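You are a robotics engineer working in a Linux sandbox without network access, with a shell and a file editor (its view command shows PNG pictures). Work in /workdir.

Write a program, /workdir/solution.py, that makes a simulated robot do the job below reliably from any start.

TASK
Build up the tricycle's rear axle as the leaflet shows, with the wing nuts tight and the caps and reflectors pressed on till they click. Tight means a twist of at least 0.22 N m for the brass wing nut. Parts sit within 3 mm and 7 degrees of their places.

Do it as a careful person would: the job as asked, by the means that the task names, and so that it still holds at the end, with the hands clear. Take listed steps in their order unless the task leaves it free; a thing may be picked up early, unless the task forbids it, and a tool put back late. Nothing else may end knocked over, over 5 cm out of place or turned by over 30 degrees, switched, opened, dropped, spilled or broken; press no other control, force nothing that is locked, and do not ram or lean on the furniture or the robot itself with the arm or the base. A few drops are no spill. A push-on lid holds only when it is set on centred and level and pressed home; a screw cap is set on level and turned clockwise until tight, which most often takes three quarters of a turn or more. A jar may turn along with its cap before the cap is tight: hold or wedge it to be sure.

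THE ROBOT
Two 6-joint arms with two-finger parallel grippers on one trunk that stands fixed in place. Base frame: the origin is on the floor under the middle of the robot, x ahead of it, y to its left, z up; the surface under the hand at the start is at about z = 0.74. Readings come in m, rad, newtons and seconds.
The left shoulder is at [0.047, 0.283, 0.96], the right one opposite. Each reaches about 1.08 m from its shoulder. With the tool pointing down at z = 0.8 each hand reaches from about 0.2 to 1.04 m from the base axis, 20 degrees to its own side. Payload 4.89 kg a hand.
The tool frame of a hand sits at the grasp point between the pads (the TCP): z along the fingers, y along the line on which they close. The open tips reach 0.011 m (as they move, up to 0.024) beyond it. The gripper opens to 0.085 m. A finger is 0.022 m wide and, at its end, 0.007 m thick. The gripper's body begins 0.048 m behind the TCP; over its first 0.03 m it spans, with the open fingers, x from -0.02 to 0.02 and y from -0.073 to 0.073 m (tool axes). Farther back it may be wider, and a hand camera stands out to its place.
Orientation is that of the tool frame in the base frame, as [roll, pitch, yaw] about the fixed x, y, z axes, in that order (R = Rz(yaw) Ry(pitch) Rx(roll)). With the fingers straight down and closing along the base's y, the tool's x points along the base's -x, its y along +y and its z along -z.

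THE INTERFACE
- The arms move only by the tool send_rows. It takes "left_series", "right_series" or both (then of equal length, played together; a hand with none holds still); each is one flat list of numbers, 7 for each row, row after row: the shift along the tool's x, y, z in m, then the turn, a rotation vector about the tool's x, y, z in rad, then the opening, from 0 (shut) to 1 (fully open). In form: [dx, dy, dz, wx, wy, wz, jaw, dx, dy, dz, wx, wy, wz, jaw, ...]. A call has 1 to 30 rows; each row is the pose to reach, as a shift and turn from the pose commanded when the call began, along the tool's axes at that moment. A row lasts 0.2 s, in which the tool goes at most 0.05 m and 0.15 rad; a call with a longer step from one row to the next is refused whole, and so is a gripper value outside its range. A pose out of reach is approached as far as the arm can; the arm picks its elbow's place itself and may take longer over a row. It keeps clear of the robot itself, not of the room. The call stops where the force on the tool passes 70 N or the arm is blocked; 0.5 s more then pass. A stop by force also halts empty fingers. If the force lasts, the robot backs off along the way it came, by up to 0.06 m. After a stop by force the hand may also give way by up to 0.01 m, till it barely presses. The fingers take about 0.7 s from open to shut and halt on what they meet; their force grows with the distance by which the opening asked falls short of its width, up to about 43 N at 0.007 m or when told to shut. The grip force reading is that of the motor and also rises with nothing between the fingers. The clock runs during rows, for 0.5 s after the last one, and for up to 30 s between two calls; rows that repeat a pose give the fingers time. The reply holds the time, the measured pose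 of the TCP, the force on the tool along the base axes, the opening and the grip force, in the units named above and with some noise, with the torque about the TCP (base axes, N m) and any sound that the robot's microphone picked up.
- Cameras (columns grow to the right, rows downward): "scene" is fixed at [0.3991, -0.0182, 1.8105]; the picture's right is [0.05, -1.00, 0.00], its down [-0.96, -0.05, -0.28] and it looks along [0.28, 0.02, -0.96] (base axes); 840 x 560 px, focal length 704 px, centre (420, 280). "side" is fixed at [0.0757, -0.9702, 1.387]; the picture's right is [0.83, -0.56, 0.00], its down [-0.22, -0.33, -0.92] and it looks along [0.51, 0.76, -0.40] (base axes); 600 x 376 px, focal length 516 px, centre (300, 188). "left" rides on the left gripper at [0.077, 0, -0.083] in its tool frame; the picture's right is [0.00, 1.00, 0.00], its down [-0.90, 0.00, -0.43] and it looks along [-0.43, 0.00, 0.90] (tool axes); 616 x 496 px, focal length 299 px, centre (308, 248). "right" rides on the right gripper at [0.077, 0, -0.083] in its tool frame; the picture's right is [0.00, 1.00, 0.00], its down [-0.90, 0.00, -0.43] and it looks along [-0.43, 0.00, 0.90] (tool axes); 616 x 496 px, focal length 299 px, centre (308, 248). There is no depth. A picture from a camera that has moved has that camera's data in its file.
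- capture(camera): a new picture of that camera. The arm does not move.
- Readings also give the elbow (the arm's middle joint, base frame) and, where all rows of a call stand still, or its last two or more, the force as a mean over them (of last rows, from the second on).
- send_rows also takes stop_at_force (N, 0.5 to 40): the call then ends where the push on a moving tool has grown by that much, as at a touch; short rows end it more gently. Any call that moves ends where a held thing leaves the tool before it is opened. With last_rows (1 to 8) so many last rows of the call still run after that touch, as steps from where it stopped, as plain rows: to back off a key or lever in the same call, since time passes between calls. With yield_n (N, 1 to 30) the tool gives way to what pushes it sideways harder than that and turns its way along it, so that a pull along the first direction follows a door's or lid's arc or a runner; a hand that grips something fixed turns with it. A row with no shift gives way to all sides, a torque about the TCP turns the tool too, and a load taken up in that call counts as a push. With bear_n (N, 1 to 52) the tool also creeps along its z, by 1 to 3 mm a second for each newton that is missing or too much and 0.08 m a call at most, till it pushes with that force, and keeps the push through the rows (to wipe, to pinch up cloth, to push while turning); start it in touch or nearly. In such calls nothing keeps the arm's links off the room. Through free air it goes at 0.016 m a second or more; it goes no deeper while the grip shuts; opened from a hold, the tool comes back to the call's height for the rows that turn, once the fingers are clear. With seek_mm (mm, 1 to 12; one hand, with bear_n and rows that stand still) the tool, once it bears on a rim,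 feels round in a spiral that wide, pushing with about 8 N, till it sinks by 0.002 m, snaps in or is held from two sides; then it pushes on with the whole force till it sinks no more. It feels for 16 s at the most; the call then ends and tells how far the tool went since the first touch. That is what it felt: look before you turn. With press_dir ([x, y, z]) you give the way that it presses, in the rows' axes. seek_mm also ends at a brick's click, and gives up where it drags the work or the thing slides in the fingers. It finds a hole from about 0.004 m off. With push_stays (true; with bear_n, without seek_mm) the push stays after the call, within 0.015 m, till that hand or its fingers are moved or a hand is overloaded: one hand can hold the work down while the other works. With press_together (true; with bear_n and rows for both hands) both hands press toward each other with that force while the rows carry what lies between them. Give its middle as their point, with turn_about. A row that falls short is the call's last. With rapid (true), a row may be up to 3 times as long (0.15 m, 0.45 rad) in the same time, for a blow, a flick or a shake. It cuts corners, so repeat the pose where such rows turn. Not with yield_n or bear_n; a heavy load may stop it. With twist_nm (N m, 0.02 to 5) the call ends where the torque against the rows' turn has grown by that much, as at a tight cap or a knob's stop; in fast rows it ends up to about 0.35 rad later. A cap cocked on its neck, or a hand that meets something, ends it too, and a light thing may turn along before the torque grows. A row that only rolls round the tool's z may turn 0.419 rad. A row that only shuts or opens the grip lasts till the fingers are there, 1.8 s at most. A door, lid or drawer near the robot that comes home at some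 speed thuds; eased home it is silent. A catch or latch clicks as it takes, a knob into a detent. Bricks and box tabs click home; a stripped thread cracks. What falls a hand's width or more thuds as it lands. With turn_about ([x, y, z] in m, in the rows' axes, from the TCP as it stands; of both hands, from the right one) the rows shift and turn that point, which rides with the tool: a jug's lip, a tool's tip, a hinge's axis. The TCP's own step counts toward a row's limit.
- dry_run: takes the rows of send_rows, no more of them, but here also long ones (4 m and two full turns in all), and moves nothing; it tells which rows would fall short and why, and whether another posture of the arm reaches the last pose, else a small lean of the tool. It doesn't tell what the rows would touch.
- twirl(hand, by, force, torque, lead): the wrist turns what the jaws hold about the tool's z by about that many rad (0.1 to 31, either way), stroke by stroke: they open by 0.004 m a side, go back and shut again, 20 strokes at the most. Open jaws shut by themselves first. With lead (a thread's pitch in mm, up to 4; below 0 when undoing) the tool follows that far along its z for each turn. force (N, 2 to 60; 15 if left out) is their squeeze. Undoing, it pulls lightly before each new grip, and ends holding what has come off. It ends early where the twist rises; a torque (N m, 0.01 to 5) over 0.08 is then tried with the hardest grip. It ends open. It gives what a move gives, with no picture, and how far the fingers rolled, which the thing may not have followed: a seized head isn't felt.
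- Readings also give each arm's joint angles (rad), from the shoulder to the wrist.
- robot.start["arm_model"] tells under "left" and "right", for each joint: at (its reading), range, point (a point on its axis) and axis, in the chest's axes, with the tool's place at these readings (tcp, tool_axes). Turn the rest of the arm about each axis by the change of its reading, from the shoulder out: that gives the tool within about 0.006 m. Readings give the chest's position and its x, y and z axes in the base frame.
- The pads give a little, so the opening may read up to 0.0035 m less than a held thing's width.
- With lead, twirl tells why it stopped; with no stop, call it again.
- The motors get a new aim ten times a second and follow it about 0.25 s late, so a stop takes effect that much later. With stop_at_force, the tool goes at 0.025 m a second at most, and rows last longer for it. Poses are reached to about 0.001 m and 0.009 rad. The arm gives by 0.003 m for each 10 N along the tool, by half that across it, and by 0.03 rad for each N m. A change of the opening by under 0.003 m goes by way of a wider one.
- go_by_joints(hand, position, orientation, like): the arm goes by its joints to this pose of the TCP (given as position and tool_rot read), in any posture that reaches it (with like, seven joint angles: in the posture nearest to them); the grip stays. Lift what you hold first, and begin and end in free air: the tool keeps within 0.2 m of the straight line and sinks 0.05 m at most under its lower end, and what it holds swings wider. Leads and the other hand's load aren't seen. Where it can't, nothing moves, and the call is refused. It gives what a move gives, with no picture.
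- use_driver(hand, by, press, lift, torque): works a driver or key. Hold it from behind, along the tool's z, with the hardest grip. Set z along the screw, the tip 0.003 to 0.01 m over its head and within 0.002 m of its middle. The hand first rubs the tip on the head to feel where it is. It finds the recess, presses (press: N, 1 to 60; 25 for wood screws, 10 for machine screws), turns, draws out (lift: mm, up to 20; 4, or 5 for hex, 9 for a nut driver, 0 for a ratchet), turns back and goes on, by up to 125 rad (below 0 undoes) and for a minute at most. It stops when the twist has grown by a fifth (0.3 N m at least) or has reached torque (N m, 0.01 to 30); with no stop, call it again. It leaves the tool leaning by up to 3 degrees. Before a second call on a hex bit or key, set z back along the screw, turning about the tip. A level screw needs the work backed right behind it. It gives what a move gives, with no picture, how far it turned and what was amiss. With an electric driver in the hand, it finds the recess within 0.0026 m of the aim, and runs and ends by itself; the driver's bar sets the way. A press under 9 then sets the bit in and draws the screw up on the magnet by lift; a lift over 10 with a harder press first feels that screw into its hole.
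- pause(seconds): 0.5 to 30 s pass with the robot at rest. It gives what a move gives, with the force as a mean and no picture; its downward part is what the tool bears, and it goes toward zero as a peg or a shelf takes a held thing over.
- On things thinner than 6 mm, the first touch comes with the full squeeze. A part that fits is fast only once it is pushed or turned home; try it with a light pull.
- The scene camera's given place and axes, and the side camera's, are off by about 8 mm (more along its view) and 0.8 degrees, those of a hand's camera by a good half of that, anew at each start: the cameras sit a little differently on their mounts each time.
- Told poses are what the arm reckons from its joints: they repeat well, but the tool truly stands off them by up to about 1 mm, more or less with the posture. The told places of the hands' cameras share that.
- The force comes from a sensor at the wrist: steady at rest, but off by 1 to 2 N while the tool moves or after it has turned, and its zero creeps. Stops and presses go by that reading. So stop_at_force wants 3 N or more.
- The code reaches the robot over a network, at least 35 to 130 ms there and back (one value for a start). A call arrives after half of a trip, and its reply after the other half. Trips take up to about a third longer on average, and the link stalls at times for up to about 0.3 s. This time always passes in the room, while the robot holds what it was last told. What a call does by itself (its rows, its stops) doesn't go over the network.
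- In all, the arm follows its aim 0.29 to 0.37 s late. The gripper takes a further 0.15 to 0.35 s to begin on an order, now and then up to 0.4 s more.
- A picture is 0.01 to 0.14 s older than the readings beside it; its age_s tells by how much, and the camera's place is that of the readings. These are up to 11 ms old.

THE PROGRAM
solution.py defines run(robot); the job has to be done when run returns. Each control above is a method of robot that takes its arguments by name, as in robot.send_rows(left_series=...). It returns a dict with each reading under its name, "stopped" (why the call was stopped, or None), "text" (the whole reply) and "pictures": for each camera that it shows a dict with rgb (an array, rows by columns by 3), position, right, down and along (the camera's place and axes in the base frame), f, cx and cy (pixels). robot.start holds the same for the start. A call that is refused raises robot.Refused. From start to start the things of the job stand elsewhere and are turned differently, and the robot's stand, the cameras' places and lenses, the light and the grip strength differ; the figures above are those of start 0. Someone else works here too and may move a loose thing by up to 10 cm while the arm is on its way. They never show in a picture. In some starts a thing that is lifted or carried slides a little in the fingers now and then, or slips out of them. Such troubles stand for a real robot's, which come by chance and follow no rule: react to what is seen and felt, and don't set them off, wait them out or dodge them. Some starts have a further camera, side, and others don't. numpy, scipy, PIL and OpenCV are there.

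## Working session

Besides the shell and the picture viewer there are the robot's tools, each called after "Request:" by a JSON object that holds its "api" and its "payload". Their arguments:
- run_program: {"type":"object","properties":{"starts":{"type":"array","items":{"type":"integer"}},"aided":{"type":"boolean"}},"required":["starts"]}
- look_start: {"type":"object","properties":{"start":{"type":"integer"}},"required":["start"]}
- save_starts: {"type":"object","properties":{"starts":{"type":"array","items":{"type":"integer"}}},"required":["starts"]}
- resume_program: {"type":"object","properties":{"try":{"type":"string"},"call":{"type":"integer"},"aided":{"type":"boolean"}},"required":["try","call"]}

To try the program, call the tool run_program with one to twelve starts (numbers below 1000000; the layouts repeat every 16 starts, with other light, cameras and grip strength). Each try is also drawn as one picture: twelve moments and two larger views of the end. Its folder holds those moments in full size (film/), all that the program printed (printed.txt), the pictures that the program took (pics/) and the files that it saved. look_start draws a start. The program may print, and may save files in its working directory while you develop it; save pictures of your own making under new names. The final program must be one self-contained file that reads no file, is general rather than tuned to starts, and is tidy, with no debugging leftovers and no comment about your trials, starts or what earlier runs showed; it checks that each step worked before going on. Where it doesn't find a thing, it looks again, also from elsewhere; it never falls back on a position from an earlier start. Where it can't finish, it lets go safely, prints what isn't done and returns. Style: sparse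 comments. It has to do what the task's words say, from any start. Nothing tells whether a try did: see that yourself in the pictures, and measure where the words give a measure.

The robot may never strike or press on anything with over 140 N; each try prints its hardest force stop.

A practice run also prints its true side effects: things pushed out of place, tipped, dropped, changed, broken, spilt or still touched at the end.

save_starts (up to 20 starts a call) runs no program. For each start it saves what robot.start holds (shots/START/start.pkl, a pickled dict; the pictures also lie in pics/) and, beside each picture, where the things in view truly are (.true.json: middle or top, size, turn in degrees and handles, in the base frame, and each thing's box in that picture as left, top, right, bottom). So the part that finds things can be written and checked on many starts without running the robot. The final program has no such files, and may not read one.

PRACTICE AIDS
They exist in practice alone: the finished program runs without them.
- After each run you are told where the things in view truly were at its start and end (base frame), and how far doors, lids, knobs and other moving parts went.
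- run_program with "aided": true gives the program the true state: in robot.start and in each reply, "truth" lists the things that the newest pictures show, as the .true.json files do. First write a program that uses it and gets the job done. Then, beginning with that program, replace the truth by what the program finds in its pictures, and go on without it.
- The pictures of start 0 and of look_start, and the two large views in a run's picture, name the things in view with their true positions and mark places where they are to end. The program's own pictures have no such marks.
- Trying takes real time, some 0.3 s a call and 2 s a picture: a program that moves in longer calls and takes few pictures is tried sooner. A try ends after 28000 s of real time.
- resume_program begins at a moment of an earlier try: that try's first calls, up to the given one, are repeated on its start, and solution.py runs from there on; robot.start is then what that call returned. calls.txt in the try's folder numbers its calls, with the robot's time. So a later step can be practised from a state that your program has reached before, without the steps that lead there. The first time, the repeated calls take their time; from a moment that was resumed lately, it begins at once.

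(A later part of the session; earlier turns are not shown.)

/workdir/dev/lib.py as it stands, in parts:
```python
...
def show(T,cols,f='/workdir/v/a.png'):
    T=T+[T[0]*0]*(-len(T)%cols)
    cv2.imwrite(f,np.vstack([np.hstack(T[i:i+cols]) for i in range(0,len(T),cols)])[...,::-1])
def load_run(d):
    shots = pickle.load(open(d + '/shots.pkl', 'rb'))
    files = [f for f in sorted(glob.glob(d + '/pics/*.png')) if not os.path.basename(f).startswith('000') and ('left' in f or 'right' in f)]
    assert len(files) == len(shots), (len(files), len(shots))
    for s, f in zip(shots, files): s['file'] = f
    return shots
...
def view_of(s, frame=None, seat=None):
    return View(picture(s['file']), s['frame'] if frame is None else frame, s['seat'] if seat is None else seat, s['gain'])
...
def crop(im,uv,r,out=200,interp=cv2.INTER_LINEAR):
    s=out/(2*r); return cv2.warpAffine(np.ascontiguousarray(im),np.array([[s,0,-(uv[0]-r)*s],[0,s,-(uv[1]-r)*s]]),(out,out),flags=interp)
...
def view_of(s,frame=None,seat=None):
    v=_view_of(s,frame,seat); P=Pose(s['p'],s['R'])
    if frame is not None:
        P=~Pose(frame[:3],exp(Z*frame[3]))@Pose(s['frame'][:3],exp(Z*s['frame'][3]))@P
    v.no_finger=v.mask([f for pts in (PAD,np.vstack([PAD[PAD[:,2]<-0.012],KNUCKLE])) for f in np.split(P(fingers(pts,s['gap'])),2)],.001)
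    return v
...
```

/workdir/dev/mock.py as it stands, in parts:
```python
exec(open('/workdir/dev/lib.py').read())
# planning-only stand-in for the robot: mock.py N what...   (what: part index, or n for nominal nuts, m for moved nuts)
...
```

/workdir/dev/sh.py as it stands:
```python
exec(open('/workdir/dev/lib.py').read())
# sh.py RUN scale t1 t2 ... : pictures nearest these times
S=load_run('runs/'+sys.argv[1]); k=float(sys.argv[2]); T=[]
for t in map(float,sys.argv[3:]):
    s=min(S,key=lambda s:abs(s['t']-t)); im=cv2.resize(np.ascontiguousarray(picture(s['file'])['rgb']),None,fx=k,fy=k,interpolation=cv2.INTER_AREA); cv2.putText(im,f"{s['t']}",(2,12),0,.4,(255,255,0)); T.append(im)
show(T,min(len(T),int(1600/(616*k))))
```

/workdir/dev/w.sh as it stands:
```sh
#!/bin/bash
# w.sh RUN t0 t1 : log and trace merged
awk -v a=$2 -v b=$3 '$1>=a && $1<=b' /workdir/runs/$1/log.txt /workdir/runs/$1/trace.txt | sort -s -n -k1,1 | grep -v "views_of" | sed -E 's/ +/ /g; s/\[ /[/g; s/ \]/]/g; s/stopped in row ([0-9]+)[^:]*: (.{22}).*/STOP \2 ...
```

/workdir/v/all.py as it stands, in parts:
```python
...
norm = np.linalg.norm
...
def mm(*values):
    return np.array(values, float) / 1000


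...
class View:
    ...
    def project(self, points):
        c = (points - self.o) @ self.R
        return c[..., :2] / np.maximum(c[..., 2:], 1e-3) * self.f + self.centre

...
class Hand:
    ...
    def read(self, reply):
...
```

Request:
{"api": "run_program", "payload": {"starts": [145,147,150,151,153,156,157,158,159,164,165,170]}}

```text
start 145: the program ran to its end; ended at 904 s after 393 calls; force stops 0; side effects: none; picture: runs/022_start145/film.png
truly, at the start (base frame, m): axle spacer middle [0.643, 0.03, 0.757], turned 0.0 degrees; axle washer middle [0.643, 0.08, 0.763], turned 0.0 degrees; axle washer middle [0.643, 0.12, 0.763], turned 0.0 degrees; repainted wheel middle [0.85, 0.34, 0.82], turned 0.0 degrees; linch pin middle [0.7, -0.285, 0.772], turned -90.0 degrees; axle spacer middle [0.643, -0.05, 0.757], turned 0.0 degrees; axle washer middle [0.643, -0.1, 0.763], turned 0.0 degrees; axle washer middle [0.643, -0.14, 0.763], turned 0.0 degrees; repainted wheel middle [0.85, -0.36, 0.82], turned 0.0 degrees; linch pin middle [0.7, -0.385, 0.772], turned -90.0 degrees; rubber tread middle [0.66, 0.315, 0.764], turned -90.0 degrees; axle cap middle [0.643, 0.17, 0.762], turned 0.0 degrees; tail reflector middle [0.642, -0.28, 0.761], turned -90.0 degrees; brass wing nut middle [0.819, -0.165, 0.751], turned -175.0 degrees; axle cap middle [0.643, -0.19, 0.762], turned 0.0 degrees; tail reflector middle [0.642, -0.39, 0.761], turned -90.0 degrees
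truly, at the end (base frame, m): axle spacer middle [0.797, 0.087, 0.84], turned 0.0 degrees; axle washer middle [0.797, 0.1, 0.84], turned 0.0 degrees; axle washer middle [0.797, 0.141, 0.84], turned 0.0 degrees; repainted wheel middle [0.797, 0.12, 0.839], turned 0.0 degrees; linch pin middle [0.796, 0.148, 0.846], turned -90.0 degrees; axle spacer middle [0.797, -0.107, 0.84], turned 0.0 degrees; axle washer middle [0.797, -0.12, 0.84], turned 0.0 degrees; axle washer middle [0.797, -0.161, 0.84], turned 0.0 degrees; repainted wheel middle [0.797, -0.14, 0.839], turned 0.0 degrees; linch pin middle [0.796, -0.167, 0.846], turned -90.0 degrees; rubber tread middle [0.797, -0.01, 0.861], turned -90.0 degrees; axle cap middle [0.797, 0.163, 0.84], turned 0.0 degrees; tail reflector middle [0.735, 0.038, 0.842], turned -90.0 degrees; brass wing nut middle [0.797, -0.068, 0.875], turned -63.0 degrees; axle cap middle [0.797, -0.183, 0.84], turned 0.0 degrees; tail reflector middle [0.735, -0.058, 0.842], turned -90.0 degrees
The rear axle is built up.

start 147: the program ran to its end; ended at 565 s after 146 calls; force stops 0; side effects: none; picture: runs/022_start147/film.png
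truly, at the start (base frame, m): axle spacer middle [0.743, 0.18, 0.757], turned 0.0 degrees; axle washer middle [0.743, 0.23, 0.763], turned 0.0 degrees; axle washer middle [0.743, 0.27, 0.763], turned 0.0 degrees; repainted wheel middle [0.95, 0.49, 0.82], turned 0.0 degrees; linch pin middle [0.8, -0.135, 0.772], turned -90.0 degrees; axle spacer middle [0.743, 0.1, 0.757], turned 0.0 degrees; axle washer middle [0.743, 0.05, 0.763], turned 0.0 degrees; axle washer middle [0.743, 0.01, 0.763], turned 0.0 degrees; repainted wheel middle [0.95, -0.21, 0.82], turned 0.0 degrees; linch pin middle [0.8, -0.235, 0.772], turned -90.0 degrees; rubber tread middle [0.76, 0.465, 0.764], turned -90.0 degrees; axle cap middle [0.743, 0.319, 0.762], turned 0.0 degrees; tail reflector middle [0.742, -0.13, 0.761], turned -90.0 degrees; brass wing nut middle [0.819, -0.005, 0.751], turned -106.0 degrees; axle cap middle [0.743, -0.04, 0.762], turned 0.0 degrees; tail reflector middle [0.742, -0.24, 0.761], turned -90.0 degrees
truly, at the end (base frame, m): axle spacer middle [0.743, 0.18, 0.757], turned 0.0 degrees; axle washer middle [0.743, 0.23, 0.763], turned 0.0 degrees; axle washer middle [0.743, 0.27, 0.763], turned 0.0 degrees; repainted wheel middle [0.95, 0.49, 0.82], turned 0.0 degrees; linch pin middle [0.8, -0.135, 0.772], turned -90.0 degrees; axle spacer middle [0.743, 0.1, 0.757], turned 0.0 degrees; axle washer middle [0.743, 0.05, 0.763], turned 0.0 degrees; axle washer middle [0.743, 0.01, 0.763], turned 0.0 degrees; repainted wheel middle [0.95, -0.21, 0.82], turned 0.0 degrees; linch pin middle [0.8, -0.235, 0.772], turned -90.0 degrees; rubber tread middle [0.76, 0.465, 0.764], turned -90.0 degrees; axle cap middle [0.743, 0.319, 0.762], turned 0.0 degrees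; tail reflector middle [0.742, -0.13, 0.761], turned -90.0 degrees; brass wing nut middle [0.935, -0.113, 0.751], turned -106.0 degrees; axle cap middle [0.743, -0.04, 0.762], turned 0.0 degrees; tail reflector middle [0.742, -0.24, 0.761], turned -90.0 degrees
Stopped: the right wing nut has not gone on in 8 attempts.
Not done: right spacer, left spacer, left washer, right washer, right wheel, left wheel, left washer, right washer, right linch pin, left linch pin, left cap, right cap, tread, left wing nut, right wing nut, right reflector, left reflector.

start 150: the program ran to its end; ended at 935 s after 398 calls; force stops 0; side effects: none; picture: runs/022_start150/film.png
truly, at the start (base frame, m): axle spacer middle [0.643, 0.08, 0.757], turned 0.0 degrees; axle washer middle [0.643, 0.13, 0.763], turned 0.0 degrees; axle washer middle [0.643, 0.17, 0.763], turned 0.0 degrees; repainted wheel middle [0.85, 0.39, 0.82], turned 0.0 degrees; linch pin middle [0.7, -0.235, 0.772], turned -90.0 degrees; axle spacer middle [0.643, 0.0, 0.757], turned 0.0 degrees; axle washer middle [0.643, -0.05, 0.763], turned 0.0 degrees; axle washer middle [0.643, -0.09, 0.763], turned 0.0 degrees; repainted wheel middle [0.85, -0.31, 0.82], turned 0.0 degrees; linch pin middle [0.7, -0.335, 0.772], turned -90.0 degrees; rubber tread middle [0.66, 0.365, 0.764], turned -90.0 degrees; axle cap middle [0.643, 0.219, 0.762], turned 0.0 degrees; tail reflector middle [0.642, -0.23, 0.761], turned -90.0 degrees; brass wing nut middle [0.703, -0.174, 0.747], turned 175.0 degrees; axle cap middle [0.643, -0.14, 0.762], turned 0.0 degrees; tail reflector middle [0.642, -0.34, 0.761], turned -90.0 degrees
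truly, at the end (base frame, m): axle spacer middle [0.797, 0.137, 0.84], turned 0.0 degrees; axle washer middle [0.797, 0.15, 0.84], turned 0.0 degrees; axle washer middle [0.797, 0.191, 0.84], turned 0.0 degrees; repainted wheel middle [0.797, 0.17, 0.839], turned 0.0 degrees; linch pin middle [0.798, 0.197, 0.846], turned -89.0 degrees; axle spacer middle [0.797, -0.057, 0.84], turned 0.0 degrees; axle washer middle [0.797, -0.071, 0.84], turned 0.0 degrees; axle washer middle [0.797, -0.111, 0.84], turned 0.0 degrees; repainted wheel middle [0.797, -0.091, 0.84], turned 0.0 degrees; linch pin middle [0.798, -0.118, 0.846], turned -90.0 degrees; rubber tread middle [0.797, 0.04, 0.861], turned -90.0 degrees; axle cap middle [0.797, 0.213, 0.84], turned 0.0 degrees; tail reflector middle [0.735, 0.088, 0.842], turned -90.0 degrees; brass wing nut middle [0.797, -0.018, 0.875], turned 30.0 degrees; axle cap middle [0.797, -0.133, 0.84], turned 0.0 degrees; tail reflector middle [0.735, -0.008, 0.842], turned -90.0 degrees
right wing nut: the part has slipped in the left hand
The rear axle is built up.

start 151: the program ran to its end; ended at 889 s after 379 calls; force stops 0; side effects: none; picture: runs/022_start151/film.png
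truly, at the start (base frame, m): axle spacer middle [0.643, 0.08, 0.757], turned 0.0 degrees; axle washer middle [0.643, 0.13, 0.763], turned 0.0 degrees; axle washer middle [0.643, 0.17, 0.763], turned 0.0 degrees; repainted wheel middle [0.85, 0.39, 0.82], turned 0.0 degrees; linch pin middle [0.7, -0.235, 0.772], turned -90.0 degrees; axle spacer middle [0.643, 0.0, 0.757], turned 0.0 degrees; axle washer middle [0.643, -0.05, 0.763], turned 0.0 degrees; axle washer middle [0.643, -0.09, 0.763], turned 0.0 degrees; repainted wheel middle [0.85, -0.31, 0.82], turned 0.0 degrees; linch pin middle [0.7, -0.335, 0.772], turned -90.0 degrees; rubber tread middle [0.66, 0.365, 0.764], turned -90.0 degrees; axle cap middle [0.643, 0.219, 0.762], turned 0.0 degrees; tail reflector middle [0.642, -0.23, 0.761], turned -90.0 degrees; brass wing nut middle [0.622, -0.394, 0.751], turned 46.0 degrees; axle cap middle [0.643, -0.14, 0.762], turned 0.0 degrees; tail reflector middle [0.642, -0.34, 0.761], turned -90.0 degrees
truly, at the end (base frame, m): axle spacer middle [0.797, 0.137, 0.84], turned 0.0 degrees; axle washer middle [0.797, 0.15, 0.84], turned 0.0 degrees; axle washer middle [0.797, 0.19, 0.84], turned 0.0 degrees; repainted wheel middle [0.797, 0.17, 0.84], turned 0.0 degrees; linch pin middle [0.798, 0.198, 0.846], turned -90.0 degrees; axle spacer middle [0.797, -0.057, 0.84], turned 0.0 degrees; axle washer middle [0.797, -0.071, 0.84], turned 0.0 degrees; axle washer middle [0.797, -0.111, 0.84], turned 0.0 degrees; repainted wheel middle [0.797, -0.091, 0.839], turned 0.0 degrees; linch pin middle [0.798, -0.118, 0.846], turned -90.0 degrees; rubber tread middle [0.797, 0.039, 0.861], turned -90.0 degrees; axle cap middle [0.797, 0.213, 0.84], turned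 0.0 degrees; tail reflector middle [0.735, 0.088, 0.842], turned -90.0 degrees; brass wing nut middle [0.797, -0.018, 0.875], turned 170.0 degrees; axle cap middle [0.797, -0.133, 0.84], turned 0.0 degrees; tail reflector middle [0.735, -0.008, 0.842], turned -90.0 degrees
The rear axle is built up.

start 153: the program ran to its end; ended at 1029 s after 534 calls; force stops 0; side effects: none; picture: runs/022_start153/film.png
truly, at the start (base frame, m): axle spacer middle [0.643, 0.18, 0.757], turned 0.0 degrees; axle washer middle [0.643, 0.23, 0.763], turned 0.0 degrees; axle washer middle [0.643, 0.27, 0.763], turned 0.0 degrees; repainted wheel middle [0.85, 0.49, 0.82], turned 0.0 degrees; linch pin middle [0.7, -0.135, 0.772], turned -90.0 degrees; axle spacer middle [0.643, 0.1, 0.757], turned 0.0 degrees; axle washer middle [0.643, 0.05, 0.763], turned 0.0 degrees; axle washer middle [0.643, 0.01, 0.763], turned 0.0 degrees; repainted wheel middle [0.85, -0.21, 0.82], turned 0.0 degrees; linch pin middle [0.7, -0.235, 0.772], turned -90.0 degrees; rubber tread middle [0.66, 0.465, 0.764], turned -90.0 degrees; axle cap middle [0.643, 0.319, 0.762], turned 0.0 degrees; tail reflector middle [0.642, -0.13, 0.761], turned -90.0 degrees; brass wing nut middle [0.649, -0.091, 0.75], turned -3.0 degrees; axle cap middle [0.643, -0.04, 0.762], turned 0.0 degrees; tail reflector middle [0.642, -0.24, 0.761], turned -90.0 degrees
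truly, at the end (base frame, m): axle spacer middle [0.797, 0.237, 0.84], turned 0.0 degrees; axle washer middle [0.797, 0.25, 0.84], turned 0.0 degrees; axle washer middle [0.797, 0.29, 0.84], turned 0.0 degrees; repainted wheel middle [0.797, 0.27, 0.84], turned 0.0 degrees; linch pin middle [0.796, 0.297, 0.846], turned -90.0 degrees; axle spacer middle [0.797, 0.043, 0.84], turned 0.0 degrees; axle washer middle [0.797, 0.029, 0.84], turned 0.0 degrees; axle washer middle [0.797, -0.011, 0.84], turned 0.0 degrees; repainted wheel middle [0.797, 0.009, 0.839], turned 0.0 degrees; linch pin middle [0.796, -0.018, 0.846], turned -90.0 degrees; rubber tread middle [0.796, 0.139, 0.861], turned -90.0 degrees; axle cap middle [0.797, 0.313, 0.84], turned 0.0 degrees; tail reflector middle [0.735, 0.188, 0.842], turned -90.0 degrees; brass wing nut middle [0.797, 0.082, 0.875], turned 161.0 degrees; axle cap middle [0.797, -0.033, 0.84], turned 0.0 degrees; tail reflector middle [0.735, 0.092, 0.842], turned -90.0 degrees
The rear axle is built up.

start 156: the program ran to its end; ended at 893 s after 388 calls; force stops 0; side effects: none; picture: runs/022_start156/film.png
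truly, at the start (base frame, m): axle spacer middle [0.643, 0.08, 0.757], turned 0.0 degrees; axle washer middle [0.643, 0.13, 0.763], turned 0.0 degrees; axle washer middle [0.643, 0.17, 0.763], turned 0.0 degrees; repainted wheel middle [0.85, 0.39, 0.82], turned 0.0 degrees; linch pin middle [0.7, -0.235, 0.772], turned -90.0 degrees; axle spacer middle [0.643, 0.0, 0.757], turned 0.0 degrees; axle washer middle [0.643, -0.05, 0.763], turned 0.0 degrees; axle washer middle [0.643, -0.09, 0.763], turned 0.0 degrees; repainted wheel middle [0.85, -0.31, 0.82], turned 0.0 degrees; linch pin middle [0.7, -0.335, 0.772], turned -90.0 degrees; rubber tread middle [0.66, 0.365, 0.764], turned -90.0 degrees; axle cap middle [0.643, 0.22, 0.762], turned 0.0 degrees; tail reflector middle [0.642, -0.23, 0.761], turned -90.0 degrees; brass wing nut middle [0.689, -0.402, 0.747], turned 3.0 degrees; axle cap middle [0.643, -0.14, 0.762], turned 0.0 degrees; tail reflector middle [0.642, -0.34, 0.761], turned -90.0 degrees
truly, at the end (base frame, m): axle spacer middle [0.797, 0.137, 0.84], turned 0.0 degrees; axle washer middle [0.797, 0.15, 0.84], turned 0.0 degrees; axle washer middle [0.797, 0.191, 0.84], turned 0.0 degrees; repainted wheel middle [0.797, 0.17, 0.84], turned 0.0 degrees; axle spacer middle [0.797, -0.057, 0.84], turned 0.0 degrees; axle washer middle [0.797, -0.07, 0.84], turned 0.0 degrees; axle washer middle [0.797, -0.111, 0.84], turned 0.0 degrees; repainted wheel middle [0.797, -0.091, 0.839], turned 0.0 degrees; linch pin middle [0.798, -0.117, 0.846], turned -89.0 degrees; rubber tread middle [0.796, 0.04, 0.861], turned -90.0 degrees; axle cap middle [0.797, 0.213, 0.84], turned 0.0 degrees; tail reflector middle [0.735, 0.088, 0.842], turned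 -90.0 degrees; brass wing nut middle [0.797, -0.018, 0.875], turned 172.0 degrees; axle cap middle [0.797, -0.133, 0.84], turned 0.0 degrees; tail reflector middle [0.735, -0.008, 0.842], turned -90.0 degrees; brass wing nut middle [0.797, 0.098, 0.875], turned -69.0 degrees
The rear axle is built up.

start 157: the program ran to its end; ended at 902 s after 397 calls; force stops 0; side effects: none; picture: runs/022_start157/film.png
truly, at the start (base frame, m): axle spacer middle [0.643, 0.08, 0.757], turned 0.0 degrees; axle washer middle [0.643, 0.13, 0.763], turned 0.0 degrees; axle washer middle [0.643, 0.17, 0.763], turned 0.0 degrees; repainted wheel middle [0.85, 0.39, 0.82], turned 0.0 degrees; linch pin middle [0.7, -0.235, 0.772], turned -90.0 degrees; axle spacer middle [0.643, 0.0, 0.757], turned 0.0 degrees; axle washer middle [0.643, -0.05, 0.763], turned 0.0 degrees; axle washer middle [0.643, -0.09, 0.763], turned 0.0 degrees; repainted wheel middle [0.85, -0.31, 0.82], turned 0.0 degrees; linch pin middle [0.7, -0.335, 0.772], turned -90.0 degrees; rubber tread middle [0.66, 0.365, 0.764], turned -90.0 degrees; axle cap middle [0.643, 0.22, 0.762], turned 0.0 degrees; tail reflector middle [0.642, -0.23, 0.761], turned -90.0 degrees; brass wing nut middle [0.752, -0.085, 0.751], turned 81.0 degrees; axle cap middle [0.643, -0.14, 0.762], turned 0.0 degrees; tail reflector middle [0.642, -0.34, 0.761], turned -90.0 degrees
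truly, at the end (base frame, m): axle spacer middle [0.797, 0.137, 0.84], turned 0.0 degrees; axle washer middle [0.797, 0.15, 0.84], turned 0.0 degrees; axle washer middle [0.797, 0.191, 0.84], turned 0.0 degrees; repainted wheel middle [0.797, 0.17, 0.84], turned 0.0 degrees; linch pin middle [0.798, 0.198, 0.846], turned -89.0 degrees; axle spacer middle [0.797, -0.057, 0.84], turned 0.0 degrees; axle washer middle [0.797, -0.07, 0.84], turned 0.0 degrees; axle washer middle [0.797, -0.111, 0.84], turned 0.0 degrees; repainted wheel middle [0.797, -0.09, 0.839], turned 0.0 degrees; linch pin middle [0.798, -0.118, 0.846], turned -90.0 degrees; rubber tread middle [0.797, 0.04, 0.861], turned -90.0 degrees; axle cap middle [0.797, 0.213, 0.84], turned 0.0 degrees; tail reflector middle [0.735, 0.088, 0.842], turned -90.0 degrees; brass wing nut middle [0.797, -0.018, 0.875], turned 94.0 degrees; axle cap middle [0.797, -0.133, 0.84], turned 0.0 degrees; tail reflector middle [0.735, -0.008, 0.842], turned -90.0 degrees
The rear axle is built up.

start 158: the program ran to its end; ended at 958 s after 409 calls; force stops 0; side effects: none; picture: runs/022_start158/film.png
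truly, at the start (base frame, m): axle spacer middle [0.693, 0.13, 0.757], turned 0.0 degrees; axle washer middle [0.693, 0.18, 0.763], turned 0.0 degrees; axle washer middle [0.693, 0.22, 0.763], turned 0.0 degrees; repainted wheel middle [0.9, 0.44, 0.82], turned 0.0 degrees; linch pin middle [0.75, -0.185, 0.772], turned -90.0 degrees; axle spacer middle [0.693, 0.05, 0.757], turned 0.0 degrees; axle washer middle [0.693, 0.0, 0.763], turned 0.0 degrees; axle washer middle [0.693, -0.04, 0.763], turned 0.0 degrees; repainted wheel middle [0.9, -0.26, 0.82], turned 0.0 degrees; linch pin middle [0.75, -0.285, 0.772], turned -90.0 degrees; rubber tread middle [0.71, 0.415, 0.764], turned -90.0 degrees; axle cap middle [0.693, 0.27, 0.762], turned 0.0 degrees; tail reflector middle [0.692, -0.18, 0.761], turned -90.0 degrees; brass wing nut middle [0.787, -0.107, 0.751], turned -7.0 degrees; axle cap middle [0.693, -0.09, 0.762], turned 0.0 degrees; tail reflector middle [0.692, -0.29, 0.761], turned -90.0 degrees
truly, at the end (base frame, m): axle spacer middle [0.847, 0.187, 0.84], turned 0.0 degrees; axle washer middle [0.847, 0.2, 0.84], turned 0.0 degrees; axle washer middle [0.847, 0.241, 0.84], turned 0.0 degrees; repainted wheel middle [0.847, 0.22, 0.839], turned 0.0 degrees; linch pin middle [0.848, 0.248, 0.846], turned -90.0 degrees; axle spacer middle [0.847, -0.007, 0.84], turned 0.0 degrees; axle washer middle [0.847, -0.02, 0.84], turned 0.0 degrees; axle washer middle [0.847, -0.061, 0.84], turned 0.0 degrees; repainted wheel middle [0.847, -0.04, 0.84], turned 0.0 degrees; linch pin middle [0.848, -0.068, 0.846], turned -90.0 degrees; rubber tread middle [0.846, 0.089, 0.861], turned -90.0 degrees; axle cap middle [0.847, 0.263, 0.84], turned 0.0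 degrees; tail reflector middle [0.785, 0.138, 0.842], turned -90.0 degrees; brass wing nut middle [0.847, 0.148, 0.875], turned 165.0 degrees; axle cap middle [0.847, -0.083, 0.84], turned 0.0 degrees; tail reflector middle [0.785, 0.042, 0.842], turned -90.0 degrees
right wing nut: the part has slipped in the right hand
The rear axle is built up.

start 159: the program ran to its end; ended at 1041 s after 443 calls; force stops 0; side effects: none; picture: runs/022_start159/film.png
truly, at the start (base frame, m): axle spacer middle [0.643, 0.08, 0.757], turned 0.0 degrees; axle washer middle [0.643, 0.13, 0.763], turned 0.0 degrees; axle washer middle [0.643, 0.17, 0.763], turned 0.0 degrees; repainted wheel middle [0.85, 0.39, 0.82], turned 0.0 degrees; linch pin middle [0.7, -0.235, 0.772], turned -90.0 degrees; axle spacer middle [0.643, 0.0, 0.757], turned 0.0 degrees; axle washer middle [0.643, -0.05, 0.763], turned 0.0 degrees; axle washer middle [0.643, -0.09, 0.763], turned 0.0 degrees; repainted wheel middle [0.85, -0.31, 0.82], turned 0.0 degrees; linch pin middle [0.7, -0.335, 0.772], turned -90.0 degrees; rubber tread middle [0.66, 0.365, 0.764], turned -90.0 degrees; axle cap middle [0.643, 0.219, 0.762], turned 0.0 degrees; tail reflector middle [0.642, -0.23, 0.761], turned -90.0 degrees; brass wing nut middle [0.657, -0.287, 0.76], turned 85.0 degrees; axle cap middle [0.643, -0.14, 0.762], turned 0.0 degrees; tail reflector middle [0.642, -0.34, 0.761], turned -90.0 degrees
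truly, at the end (base frame, m): axle spacer middle [0.797, 0.137, 0.84], turned 0.0 degrees; axle washer middle [0.797, 0.15, 0.84], turned 0.0 degrees; axle washer middle [0.797, 0.19, 0.84], turned 0.0 degrees; repainted wheel middle [0.797, 0.17, 0.84], turned 180.0 degrees; linch pin middle [0.796, 0.197, 0.846], turned -90.0 degrees; axle spacer middle [0.797, -0.057, 0.84], turned 0.0 degrees; axle washer middle [0.797, -0.071, 0.84], turned 180.0 degrees; axle washer middle [0.797, -0.111, 0.84], turned 0.0 degrees; repainted wheel middle [0.797, -0.091, 0.839], turned 0.0 degrees; linch pin middle [0.798, -0.118, 0.846], turned -91.0 degrees; rubber tread middle [0.797, 0.039, 0.861], turned -90.0 degrees; axle cap middle [0.797, 0.213, 0.84], turned 0.0 degrees; tail reflector middle [0.735, 0.088, 0.842], turned -90.0 degrees; brass wing nut middle [0.797, -0.018, 0.875], turned -150.0 degrees; axle cap middle [0.797, -0.133, 0.84], turned 0.0 degrees; tail reflector middle [0.735, -0.008, 0.842], turned -90.0 degrees
right washer: the part has slipped in the right hand
tread: the part has slipped in the left hand
The rear axle is built up.

start 164: the program ran to its end; ended at 1243 s after 525 calls; force stops 0; side effects: none; picture: runs/022_start164/film.png
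truly, at the start (base frame, m): axle spacer middle [0.693, 0.18, 0.757], turned 0.0 degrees; axle washer middle [0.693, 0.23, 0.763], turned 0.0 degrees; axle washer middle [0.693, 0.27, 0.763], turned 0.0 degrees; repainted wheel middle [0.9, 0.49, 0.82], turned 0.0 degrees; linch pin middle [0.75, -0.135, 0.772], turned -90.0 degrees; axle spacer middle [0.693, 0.1, 0.757], turned 0.0 degrees; axle washer middle [0.693, 0.05, 0.763], turned 0.0 degrees; axle washer middle [0.693, 0.01, 0.763], turned 0.0 degrees; repainted wheel middle [0.9, -0.21, 0.82], turned 0.0 degrees; linch pin middle [0.75, -0.235, 0.772], turned -90.0 degrees; rubber tread middle [0.71, 0.465, 0.764], turned -90.0 degrees; axle cap middle [0.693, 0.319, 0.762], turned 0.0 degrees; tail reflector middle [0.692, -0.13, 0.761], turned -90.0 degrees; brass wing nut middle [0.636, -0.164, 0.747], turned 103.0 degrees; axle cap middle [0.693, -0.04, 0.762], turned 0.0 degrees; tail reflector middle [0.692, -0.24, 0.761], turned -90.0 degrees
truly, at the end (base frame, m): axle spacer middle [0.847, 0.237, 0.84], turned 0.0 degrees; axle washer middle [0.847, 0.25, 0.84], turned 0.0 degrees; axle washer middle [0.847, 0.29, 0.84], turned 0.0 degrees; repainted wheel middle [0.847, 0.27, 0.84], turned 0.0 degrees; linch pin middle [0.846, 0.298, 0.846], turned 43.0 degrees; axle spacer middle [0.847, 0.043, 0.84], turned 0.0 degrees; axle washer middle [0.847, 0.029, 0.84], turned 0.0 degrees; axle washer middle [0.847, -0.011, 0.84], turned 0.0 degrees; repainted wheel middle [0.847, 0.009, 0.84], turned 0.0 degrees; linch pin middle [0.848, -0.018, 0.846], turned -90.0 degrees; rubber tread middle [0.708, 0.465, 0.764], turned -90.0 degrees; axle cap middle [0.847, 0.313, 0.84], turned 0.0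 degrees; tail reflector middle [0.692, -0.13, 0.761], turned -90.0 degrees; brass wing nut middle [0.636, -0.164, 0.747], turned 103.0 degrees; axle cap middle [0.847, -0.033, 0.84], turned 0.0 degrees; tail reflector middle [0.692, -0.24, 0.761], turned -90.0 degrees
left linch pin: the part has slipped in the left hand
tread: the part has slipped in the left hand
Stopped: the tread is nowhere to be seen.
Not done: tread, left wing nut, right wing nut, right reflector, left reflector.

start 165: the program ran to its end; ended at 362 s after 141 calls; force stops 0; side effects: none; picture: runs/022_start165/film.png
truly, at the start (base frame, m): axle spacer middle [0.643, 0.13, 0.757], turned 0.0 degrees; axle washer middle [0.643, 0.18, 0.763], turned 0.0 degrees; axle washer middle [0.643, 0.22, 0.763], turned 0.0 degrees; repainted wheel middle [0.85, 0.44, 0.82], turned 0.0 degrees; linch pin middle [0.7, -0.185, 0.772], turned -90.0 degrees; axle spacer middle [0.643, 0.05, 0.757], turned 0.0 degrees; axle washer middle [0.643, 0.0, 0.763], turned 0.0 degrees; axle washer middle [0.643, -0.04, 0.763], turned 0.0 degrees; repainted wheel middle [0.85, -0.26, 0.82], turned 0.0 degrees; linch pin middle [0.7, -0.285, 0.772], turned -90.0 degrees; rubber tread middle [0.66, 0.415, 0.764], turned -90.0 degrees; axle cap middle [0.643, 0.269, 0.762], turned 0.0 degrees; tail reflector middle [0.642, -0.18, 0.761], turned -90.0 degrees; brass wing nut middle [0.854, -0.119, 0.751], turned -112.0 degrees; axle cap middle [0.643, -0.09, 0.762], turned 0.0 degrees; tail reflector middle [0.642, -0.29, 0.761], turned -90.0 degrees
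truly, at the end (base frame, m): axle spacer middle [0.643, 0.13, 0.757], turned 0.0 degrees; axle washer middle [0.643, 0.18, 0.763], turned 0.0 degrees; axle washer middle [0.643, 0.22, 0.763], turned 0.0 degrees; repainted wheel middle [0.85, 0.44, 0.82], turned 0.0 degrees; linch pin middle [0.7, -0.185, 0.772], turned -90.0 degrees; axle spacer middle [0.643, 0.05, 0.757], turned 0.0 degrees; axle washer middle [0.643, 0.0, 0.763], turned 0.0 degrees; axle washer middle [0.643, -0.04, 0.763], turned 0.0 degrees; repainted wheel middle [0.85, -0.26, 0.82], turned 0.0 degrees; linch pin middle [0.7, -0.285, 0.772], turned -90.0 degrees; rubber tread middle [0.66, 0.415, 0.764], turned -90.0 degrees; axle cap middle [0.643, 0.269, 0.762], turned 0.0 degrees; tail reflector middle [0.642, -0.18, 0.761], turned -90.0 degrees; brass wing nut middle [0.854, -0.04, 0.751], turned 162.0 degrees; axle cap middle [0.643, -0.09, 0.762], turned 0.0 degrees; tail reflector middle [0.642, -0.29, 0.761], turned -90.0 degrees
left wing nut: it is not where it was
Stopped: the left wing nut has not gone on in 8 attempts.
Not done: right spacer, left spacer, left washer, right washer, right wheel, left wheel, left washer, right washer, right linch pin, left linch pin, left cap, right cap, tread, left wing nut, right wing nut, right reflector, left reflector.

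start 170: the program ran to its end; ended at 1404 s after 637 calls; force stops 0; side effects: reflector on the floor; picture: runs/022_start170/film.png
truly, at the start (base frame, m): axle spacer middle [0.643, 0.08, 0.757], turned 0.0 degrees; axle washer middle [0.643, 0.13, 0.763], turned 0.0 degrees; axle washer middle [0.643, 0.17, 0.763], turned 0.0 degrees; repainted wheel middle [0.85, 0.39, 0.82], turned 0.0 degrees; linch pin middle [0.7, -0.235, 0.772], turned -90.0 degrees; axle spacer middle [0.643, 0.0, 0.757], turned 0.0 degrees; axle washer middle [0.643, -0.05, 0.763], turned 0.0 degrees; axle washer middle [0.643, -0.09, 0.763], turned 0.0 degrees; repainted wheel middle [0.85, -0.31, 0.82], turned 0.0 degrees; linch pin middle [0.7, -0.335, 0.772], turned -90.0 degrees; rubber tread middle [0.66, 0.365, 0.764], turned -90.0 degrees; axle cap middle [0.643, 0.219, 0.762], turned 0.0 degrees; tail reflector middle [0.642, -0.23, 0.761], turned -90.0 degrees; brass wing nut middle [0.954, -0.24, 0.751], turned -1.0 degrees; axle cap middle [0.643, -0.14, 0.762], turned 0.0 degrees; tail reflector middle [0.642, -0.34, 0.761], turned -90.0 degrees
truly, at the end (base frame, m): axle spacer middle [0.797, 0.137, 0.84], turned 0.0 degrees; axle washer middle [0.797, 0.15, 0.84], turned 0.0 degrees; axle washer middle [0.797, 0.19, 0.84], turned 0.0 degrees; repainted wheel middle [0.797, 0.17, 0.84], turned 0.0 degrees; linch pin middle [0.798, 0.198, 0.846], turned -90.0 degrees; axle spacer middle [0.797, -0.057, 0.84], turned 0.0 degrees; axle washer middle [0.797, -0.071, 0.84], turned 0.0 degrees; axle washer middle [0.797, -0.111, 0.84], turned 0.0 degrees; repainted wheel middle [0.797, -0.091, 0.839], turned 0.0 degrees; linch pin middle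 [0.796, -0.118, 0.846], turned -90.0 degrees; rubber tread middle [0.798, 0.039, 0.861], turned -90.0 degrees; axle cap middle [0.797, 0.213, 0.84], turned 0.0 degrees; tail reflector middle [-0.341, 0.557, 0.013], turned -109.0 degrees; brass wing nut middle [0.797, 0.098, 0.875], turned 119.0 degrees; axle cap middle [0.797, -0.133, 0.84], turned 0.0 degrees; tail reflector middle [0.735, -0.008, 0.842], turned -90.0 degrees
right wing nut: the right arm has fallen short
left reflector: the part has slipped in the right hand
left reflector: it is not where it was
left reflector: it has not stayed as it was set down
left reflector: it has not stayed as it was set down
left reflector: it has not stayed as it was set down
left reflector: it does not slide home
left reflector: it does not slide home
Stopped: the left reflector is nowhere to be seen.
Not done: left reflector.
```

```bash
cd /workdir && f(){ sed -E 's/ +/ /g; s/\[ /[/g; s/wing nut/N/' | cut -c1-130; }; cat runs/022_start147/log.txt | f | tail -n +4 | head -42; echo; cat runs/022_start165/log.txt | f | tail -n +4| head -30; grep "plan left wheel" runs/022_start159/log.txt | f
```

```text
 38.7 spot 0.59 [-36. -156. 12.]
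 48.5 inspect left N [-36. -156. 12.] [-33.2 -146.4 -0.1] 0 0.8234 0.8349
 48.5 spot 0.45 [-84. -152. 12.]
 60.4 inspect right N [-84. -152. 12.] [-81.7 -144.3 -0. ] 0 0.8338 0.8404
 60.4 plan left N 2.4 right w41 off [3.8 -0. 28.2] tilt 15>15 turn 0 to [35. -252. 0.]
 75.9 sight left N [0.1 -0.1 0. ] 0.82
 82.4 gripped [0.3 -0. 0.1] 0.0411 [-0.2 -0.1 -0.1]
 94.8 lowered [0.2 -0.1 -0. ] True
 98.0 sight left N [-0.1 -0.6 0. ] 0.84
 98.0 push right N right [-14.1 -141.8 32.7] 36 [-77.3 -20.7 0. ]
 156.4 inspect right N [-110.1 -167.2 11.2] [-97.7 -166.3 -0.1] 0 0.8698 0.8076
 156.4 push right N right [-73.3 -188. 30.7] 12 [-21.2 21.2 0. ]
 216.6 inspect right N [-118.7 -144.9 11.2] [-111.4 -161.1 -0.3] 0 0.8673 0.8312
 216.6 push right N right [-126.5 -130.6 33. ] 24 [15. -26. 0.]
 270.9 inspect right N [-96.3 -186.9 11.2] [-106.9 -187.2 -0.1] 0 0.8295 0.7965
 270.9 push right N right [-104.8 -226.7 30.7] 12 [0. 30. 0.]
 323.7 inspect right N [-107.1 -157.1 11.2] [-110.1 -175.7 -0. ] 0 0.9021 0.8085
 323.7 push right N right [-135.5 -202.8 39.6] 12 [21.2 21.2 0. ]
 380.7 inspect right N [-89.1 -154.3 11.2] [-102. -168.5 0. ] 0 0.8542 0.8171
 380.7 push right N right [-92. -132.8 30.7] 12 [-7.8 -29. 0. ]
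 440.0 inspect right N [-109.9 -197.8 11.2] [-106.6 -171.7 0.2] 0 0.8792 0.7961
 440.0 push right N right [-137.8 -160. 40.9] 18 [29. -7.8 0. ]
 502.7 inspect right N [-77.9 -179.7 11.2] [-91.8 -182.1 -0.5] 0 0.8783 0.7784
 502.7 push right N right [-63.6 -193.1 31.5] 12 [-26. 15. 0.]
 558.8 inspect right N [-118. -167.1 11.2] [-104.6 -181.2 -0.2] 0 0.8607 0.8201
 558.8 PRINT Stopped: the right N has not gone on in 8 attempts.
 565.1 PRINT Not done: right spacer, left spacer, left washer, right washer, right wheel, left wheel, left washer, right washer, r

 38.1 spot 0.63 [48. -216. 12.]
 51.8 inspect left N [48. -216. 12.] [54.2 -208.8 -0.3] 0 0.8704 0.7283
 51.8 spot 0.62 [-84. -180. 12.]
 69.4 inspect right N [-84. -180. 12.] [-76. -175.4 -0.4] 0 0.8981 0.6955
 69.4 plan left N 1.3 right w41 off [3.8 -0. 28.2] tilt 15>15 turn 0 to [35. -252. 0.]
 103.8 sight left N [2.3 0.3 0. ] 0.08
 103.8 PRINT left N: it is not where it was
 113.8 inspect left N [54.2 -208.8 11.2] [52.5 -204.9 1.6] 0 0 0.09599
 113.8 spot 0.58 [56. -144. 12.]
 124.4 inspect left N [56. -144. 12.] [57.2 -138.6 0.5] 0 0.8408 0.7596
 124.4 push left N right [56. -114.9 39.1] 36 [-18.1 -67.6 0. ]
 158.1 inspect left N [39.3 -206.1 11.2] [42.4 -206.4 -4.5] 0 2.304e-07 0.09287
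 158.1 spot 0.66 [56. -144. 12.]
 169.7 inspect left N [56. -144. 12.] [59. -139.4 0.7] 0 0.851 0.7444
 169.7 push left N right [62.1 -173.3 38. ] 48 [-15. 26. 0.]
 200.5 inspect left N [44.5 -113.6 11.2] [54.9 -136.5 0.4] 0 0.8571 0.7383
 200.5 push left N right [48.9 -171.3 30.9] 24 [7.8 29. 0. ]
 230.0 inspect left N [60.9 -115.3 11.2] [55.7 -126.7 -0. ] 0 0.8257 0.7626
 230.0 push left N right [52.5 -114.9 37.2] 42 [-0. -30. 0.]
 261.1 inspect left N [55.7 -157.1 11.2] [57.1 -138.5 -0.3] 0 0.8465 0.7559
 261.1 push left N right [68.6 -174.5 37.2] 42 [-15. 26. 0.]
 294.0 inspect left N [41.9 -112.2 11.2] [51.6 -132.1 -0. ] 0 0.8706 0.7071
 294.0 push left N right [47.6 -161.8 30.3] 30 [7.8 29. 0. ]
 328.6 inspect left N [55. -116.7 11.2] [54. -124.6 -0. ] 0 0.828 0.7367
 328.6 push left N right [59.8 -113.2 40.8] 30 [-0. -30. 0.]
 356.8 inspect left N [54.9 -154.6 11.2] [55. -130. -0.2] 0 0.8517 0.7287
 356.8 PRINT Stopped: the left N has not gone on in 8 attempts.
 361.8 PRINT Not done: right spacer, left spacer, left washer, right washer, right wheel, left wheel, left washer, right washer, r
 342.5 plan left wheel 0.0 left w22 off [0. 0. 75.] tilt 0>0 turn 0 to [-3. 131. 100.]
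```

```bash
cd /workdir && dev/w.sh 022_start165 125 152; dev/w.sh 022_start165 231 255; dev/w.sh 022_start147 99 150; python dev/sh.py 022_start165 0.6 118 121 124.4
```

```text
 135.5 right travel<push_out [49.9 -134.1 67.2] F[1.3 -0.7 1.1] gap 0.0 
 136.7 right set_opening<push_out [49.8 -134.2 67.2] F[0.8 -0.4 0.6] gap 0.0 
 141.1 right push<push_out [56. -114.9 39.1] F[0.2 -0.2 -0.4] gap 0.0 
 142.3 right move<shift [56. -115. 39.] F[-0.3 0. 0.] gap 0.0 
 146.7 right push<push_out [38.1 -182.4 38.9] F[0.4 -0. 0.4] gap 0.0 
 148.5 right move<shift [31.3 -202. 67.4] F[0.2 0.4 -0.4] gap 0.0 
 241.1 right travel<push_out [46.2 -137.5 63.1] F[0.2 0.5 1.2] gap 0.0 
 242.3 right set_opening<push_out [46.2 -137.5 63.2] F[0.1 0.3 0.9] gap 0.0 
 246.7 right push<push_out [52.8 -114.8 36.8] F[-0.2 0.4 -0.6] gap 0.0 
 247.9 right move<shift [52.8 -114.7 36.8] F[0. 0. -0.7] gap 0.0 
 250.3 right push<push_out [52.5 -145.2 37.2] F[0.2 0.7 -0.1] gap 0.0 
 252.1 right move<shift [46. -167.6 63.2] F[0.5 0.8 0.3] gap 0.0 
 132.6 right travel<push_out [-27. -157.8 60.5] F[0.2 0.1 -0.2] gap 0.0 
 133.8 right set_opening<push_out [-26.9 -157.9 60.8] F[0.3 -0.2 0.] gap 0.0 
 138.2 right push<push_out [-14.3 -141.7 32.4] F[-0.2 0.2 -0.4] gap 0.0 
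 139.4 right move<shift [-14.3 -141.8 32.3] F[-0. 0.3 -0.3] gap 0.0 
 144.4 right push<push_out [-91.1 -162.6 32.9] F[0.6 0.2 0.1] gap 0.0 
 146.2 right move<shift [-104.2 -178.9 61.] F[0.3 0.2 -0.2] gap 0.0 
```

View /workdir/v/a.png

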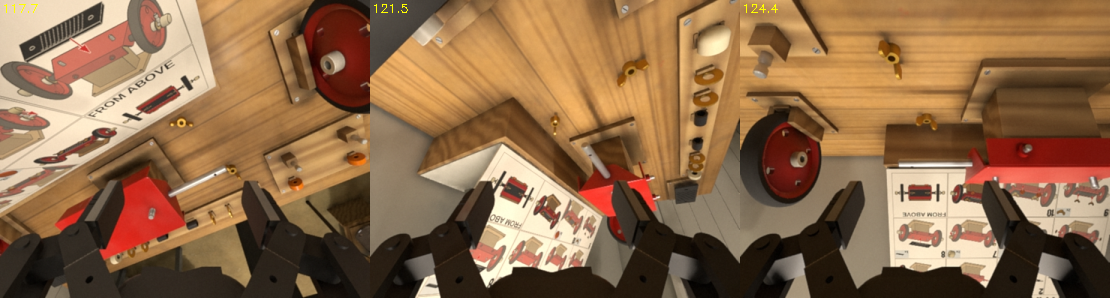

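```bash
cd /workdir && f(){ sed -E 's/ +/ /g; s/\[ /[/g; s/wing nut/N/' | cut -c1-130; }; grep -A14 "plan tread" runs/022_start164/log.txt | f; grep -A7 "PRINT tread" runs/022_start159/log.txt | f; echo; grep -B3 -A3 "fallen short" runs/022_start170/log.txt | f;  grep -A60 "PRINT left reflector: the part has" runs/022_start170/log.txt | grep -v slid | f | sed 's/left reflector/R/'
```

```text
1052.4 plan tread 3.5 left w56 off [0. 0. 16.9] tilt 0>0 turn 0 to [-3. 0. 121.]
1061.7 sight tread [0.3 -0.5 0. ] 0.86
1067.5 gripped [-0.2 -0.4 0.4] 0.0559 [-0.5 -0.1 -0.3]
1072.0 PRINT tread: the part has slipped in the left hand
1088.5 inspect tread [-140. 325. 24.] [-142.7 324.7 23.8] 0 0.9171 0.8207
1088.5 spot 0.76 [-132. 320. 12.]
1107.7 inspect tread [-132. 320. 12.] [-143. 324.9 23.9] 0 0.9486 0.789
1163.6 inspect tread [-140. 325. 24.] [-142.7 324.6 23.5] 0 0.9202 0.7922
1163.6 spot 0.81 [-140. 320. 12.]
1175.3 inspect tread [-140. 320. 12.] [-142.8 324.9 23.8] 0 0.9227 0.8031
1175.3 spot 0.16 [0. 32. 128.]
1187.0 inspect tread [0. 32. 128.] [-102.2 58.2 228.6] 90 0.9022 0.09638
1190.5 inspect tread [0. 32. 128.] [-86. 63.1 229.4] 90 0.8906 0.1884
1196.1 inspect tread [0. 32. 128.] [-112.5 78.7 233.8] 90 0.8801 0.1535
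1239.3 PRINT Stopped: the tread is nowhere to be seen.
 585.7 PRINT tread: the part has slipped in the left hand
 603.7 inspect tread [-140. 325. 24.] [-238.4 138.8 112.6] 85.75 0.9239 0.229
 608.5 inspect tread [-140. 325. 24.] [-136.1 83.6 18.1] 15.95 0.7085 0.4957
 621.2 inspect tread [-136.1 83.6 18.1] [-137.8 78.6 14.8] 15.23 0.9533 0.8482
 621.2 push tread left [-109.2 172.6 34.4] 18 [-15.5 -58. 0. ]
 655.0 inspect tread [-153.4 21. 15.9] [-148.2 65.5 15.1] 5.115 0.9526 0.765
 655.0 plan tread 5.7 left w56 off [0. 0. 16.9] tilt 5>0 turn 19 to [-3. 0. 121.]
 664.5 sight tread [0.1 -0.4 0. ] 0.79

 653.8 stroke 10 [4. 7. 36. 54.] 1 []
 655.5 sight left N [0.2 0. 0. ] 0.85
 655.5 plan right N 9.3 right w41 off [-3.5 -0. 26.5] tilt 68>24 turn 94 to [-125.4 -327.6 12. ]
 663.4 PRINT right N: the right arm has fallen short
 709.0 inspect right N [-213.2 -376.3 7.3] [-203.2 -378.3 12.9] 120.5 0.8806 0.7108
 709.0 plan right N 9.6 right w41 off [-4.6 -0. 24.9] tilt 60>32 turn 94 to [-125.4 -327.6 12. ]
 720.6 sight right N [-0.9 0.7 0. ] 0.78
 925.7 PRINT R: the part has slipped in the right hand
 938.8 inspect R [-158. -270. 21.] [-151.2 -245. 13.8] 180 0.9053 0.8803
 938.8 plan R 9.6 right w25 off [8.4 0. 21.6] tilt 60>30 turn 93 to [-158. -270. 21.]
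 946.6 sight R [3.5 2.2 0. ] 0.84
 946.6 PRINT R: it is not where it was
 955.2 inspect R [-151.2 -245. 13.5] [-151.3 -244.9 13.7] 180 0.6944 0.8642
 955.2 plan R 9.6 right w25 off [8.4 0. 21.6] tilt 60>30 turn 95 to [-158. -270. 21.]
 963.7 sight R [2. 1.7 0. ] 0.88
 969.2 gripped [-0.3 -0.2 -0.1] 0.0246 [0. 0.3 -0.2]
 979.2 lowered [0.3 -0.1 1.9] True
 982.5 sight R [0.5 -3.3 0. ] 0.25
 982.5 PRINT R: it has not stayed as it was set down
 991.5 inspect R [-157.7 -270.1 21. ] [-173.4 -268. 15.5] 180 0.7533 0.4823
 995.5 inspect R [-157.7 -270.1 21. ] [-172.7 -267.6 14.3] 14.18 0.7919 0.5327
1005.7 inspect R [-157.7 -270.1 21. ] [-172.6 -268. 17.6] 161 0.825 0.8111
1005.7 plan R 8.9 right w25 off [-4.5 0. 20.4] tilt 56>15 turn 71 to [-158. -270. 21.]
1017.8 sight R [-0.7 0. 0. ] 0.85
1023.3 gripped [-0.1 -0.4 -0.1] 0.0254 [-0.1 0.2 0.4]
1032.2 lowered [-0.1 0.6 4.1] True
1035.5 sight R [-1.9 -1.7 0. ] 0.25
1035.5 PRINT R: it has not stayed as it was set down
1044.1 inspect R [-158.1 -269.4 21. ] [-139.8 -257. 16.3] 166.6 0.9317 0.9061
1044.1 plan R 11.3 right w25 off [8.5 0. 20.4] tilt 62>15 turn 81 to [-158. -270. 21.]
1053.9 sight R [-0.5 -0.3 0. ] 0.74
1059.5 gripped [0.2 -0.1 -0.1] 0.025 [-0.5 -0.2 -0.2]
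1068.6 lowered [0.1 0.3 4.6] True
1071.9 sight R [-0.7 0.3 0. ] 0.19
1071.9 PRINT R: it has not stayed as it was set down
1080.4 inspect R [-157.9 -269.7 21. ] [-192.2 -267.4 10.5] 28.25 0.6146 0.8171
1080.4 plan R 4.2 right w25 off [-3.6 0. 19.1] tilt 32>30 turn 62 to [-65. 48. 102.]
1086.9 sight R [-0.2 0.2 0. ] 0.82
1093.0 gripped [-0.3 -0.1 0. ] 0.0246 [0.2 -0.7 -0.6]
1099.5 sight R [0. -0. -0.2] 0.68
1103.2 rim [-5.1 0. -0.4]
1121.5 sought [-5. -0.8 0.8]
1145.6 lowered [-0.2 -0.3 -0.7] True
1157.3 inspect R [-192.6 -267.5 10.8] [-192.7 -266.6 10.4] 28.25 0.5757 0.8358
1157.3 plan R 4.8 right w25 off [-3.6 0. 19. ] tilt 17>45 turn 62 to [-65. 48. 102.]
1163.7 sight R [-0.2 -0.2 0. ] 0.81
1169.2 gripped [0.1 -0. 0.1] 0.0246 [-0.2 -0.1 -0.1]
1175.7 sight R [0. -0. -0.2] 0.66
1179.2 rim [-5.6 -0.2 -0.9]
1197.5 sought [-5.2 -2.7 5.1]
1228.4 inspect R [-192.7 -266.6 10.8] [-179.6 -255.7 -7.9] 105.2 0.0001081 0.6103
1245.8 spot 0.47 [-44. -84. 128.]
1258.9 inspect R [-44. -84. 128.] [-110.7 -80.1 122.1] 90 0.206 0.277
1294.0 inspect R [-192.7 -266.6 10.8] [-178.6 -262.8 4.9] 0 0.0002791 0.262
```

```bash
cd /workdir && cat > dev/zoom.py <<'E'
exec(open('/workdir/dev/lib.py').read())
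# zoom.py RUN x y z radius t0 t1 [x y z radius t0 t1 ...]: crops round a spot
S=load_run('runs/'+sys.argv[1]); T=[]
for x,y,z,r,a,b in np.array(sys.argv[2:],float).reshape(-1,6):
    for s in S:
        if a<=s['t']<=b:
            v=view_of(s); c=mm(x,y,z); t=crop(v.raw,v.project(c),r/1e3*v.f/norm(c-v.o),190,cv2.INTER_CUBIC); cv2.putText(t,f"{s['t']}",(2,12),0,.4,(255,255,0)); T.append(t)
show(T,min(len(T),8))
E
python dev/zoom.py 022_start170 -158 -270 18 32 982 1006  -192 -267 10 24 1073 1088 -192 -267 10 24 1146 1165 -85 48 102 28 1099 1100 -85 48 102 28 1175 1176 -151 -245 14 24 946 947 -151 -245 14 24 963 964; dev/w.sh 022_start170 1197 1222 | tail -12;  dev/w.sh 022_start170 974 983
```

```text
1206.1 right slide<click [-87.4 45.5 116.8] F[0. 0.2 0.1] gap 24.6 
1207.3 slid [-5.3 -2.5 3.8] [-2.7 -0.3 0.1] True
1207.3 right push<slide [-86.4 45.5 116.8] F[-2.7 -0.3 0.1] gap 24.6 STOP F 
1208.3 right slide<click [-87.3 45.6 117.8] F[0.2 -0.5 -0.1] gap 24.6 
1209.6 slid [-5.3 -2.3 4.8] [-1.8 0.2 -0.2] True
1209.6 PRINT left reflector: it does not slide home
1209.6 right push<slide [-86.3 45.7 117.9] F[-1.8 0.2 -0.2] gap 24.6 STOP F 
1210.7 right set_opening<put_back [-86.3 45.6 117.9] F[-1.8 0.3 0.2] gap 24.6 
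1212.3 right push<put_back [-101.4 45.2 117.6] F[0.1 -0.2 0.1] gap 24.6 
1216.4 right travel<lower [-183.4 -245.7 64.1] F[0.2 2.9 0.] gap 0.0 heard: thud, thud STOP the held thing left th
1218.1 right set_opening<let_go [-183.3 -244.8 64.5] F[0. 2.8 0.2] gap 33.9 
1219.9 right move<let_go [-176.4 -244.7 98.4] F[0.2 2.6 0.4] gap 33.9 
 974.9 right travel<lower [-139.9 -269.8 65.6] F[-0.7 5.4 -0.1] gap 24.6 
 977.0 right push<lower [-139.7 -269.9 41.5] F[0.2 -0.3 0.5] gap 24.6 
 979.2 lowered [0.3 -0.1 1.9] True
 979.2 right push<lower [-139.7 -270.1 37.7] F[-0.2 0.5 0.8] gap 24.6 STOP F 
 980.8 right set_opening<let_go [-139.6 -270.1 37.8] F[-0.2 0.1 -0.3] gap 33.5 
 982.5 sight left reflector [0.5 -3.3 0.] 0.25
 982.5 PRINT left reflector: it has not stayed as it was set down
 982.5 right move<let_go [-122.8 -269.7 67.6] F[-0.5 0.3 -0.7] gap 33.5 
```

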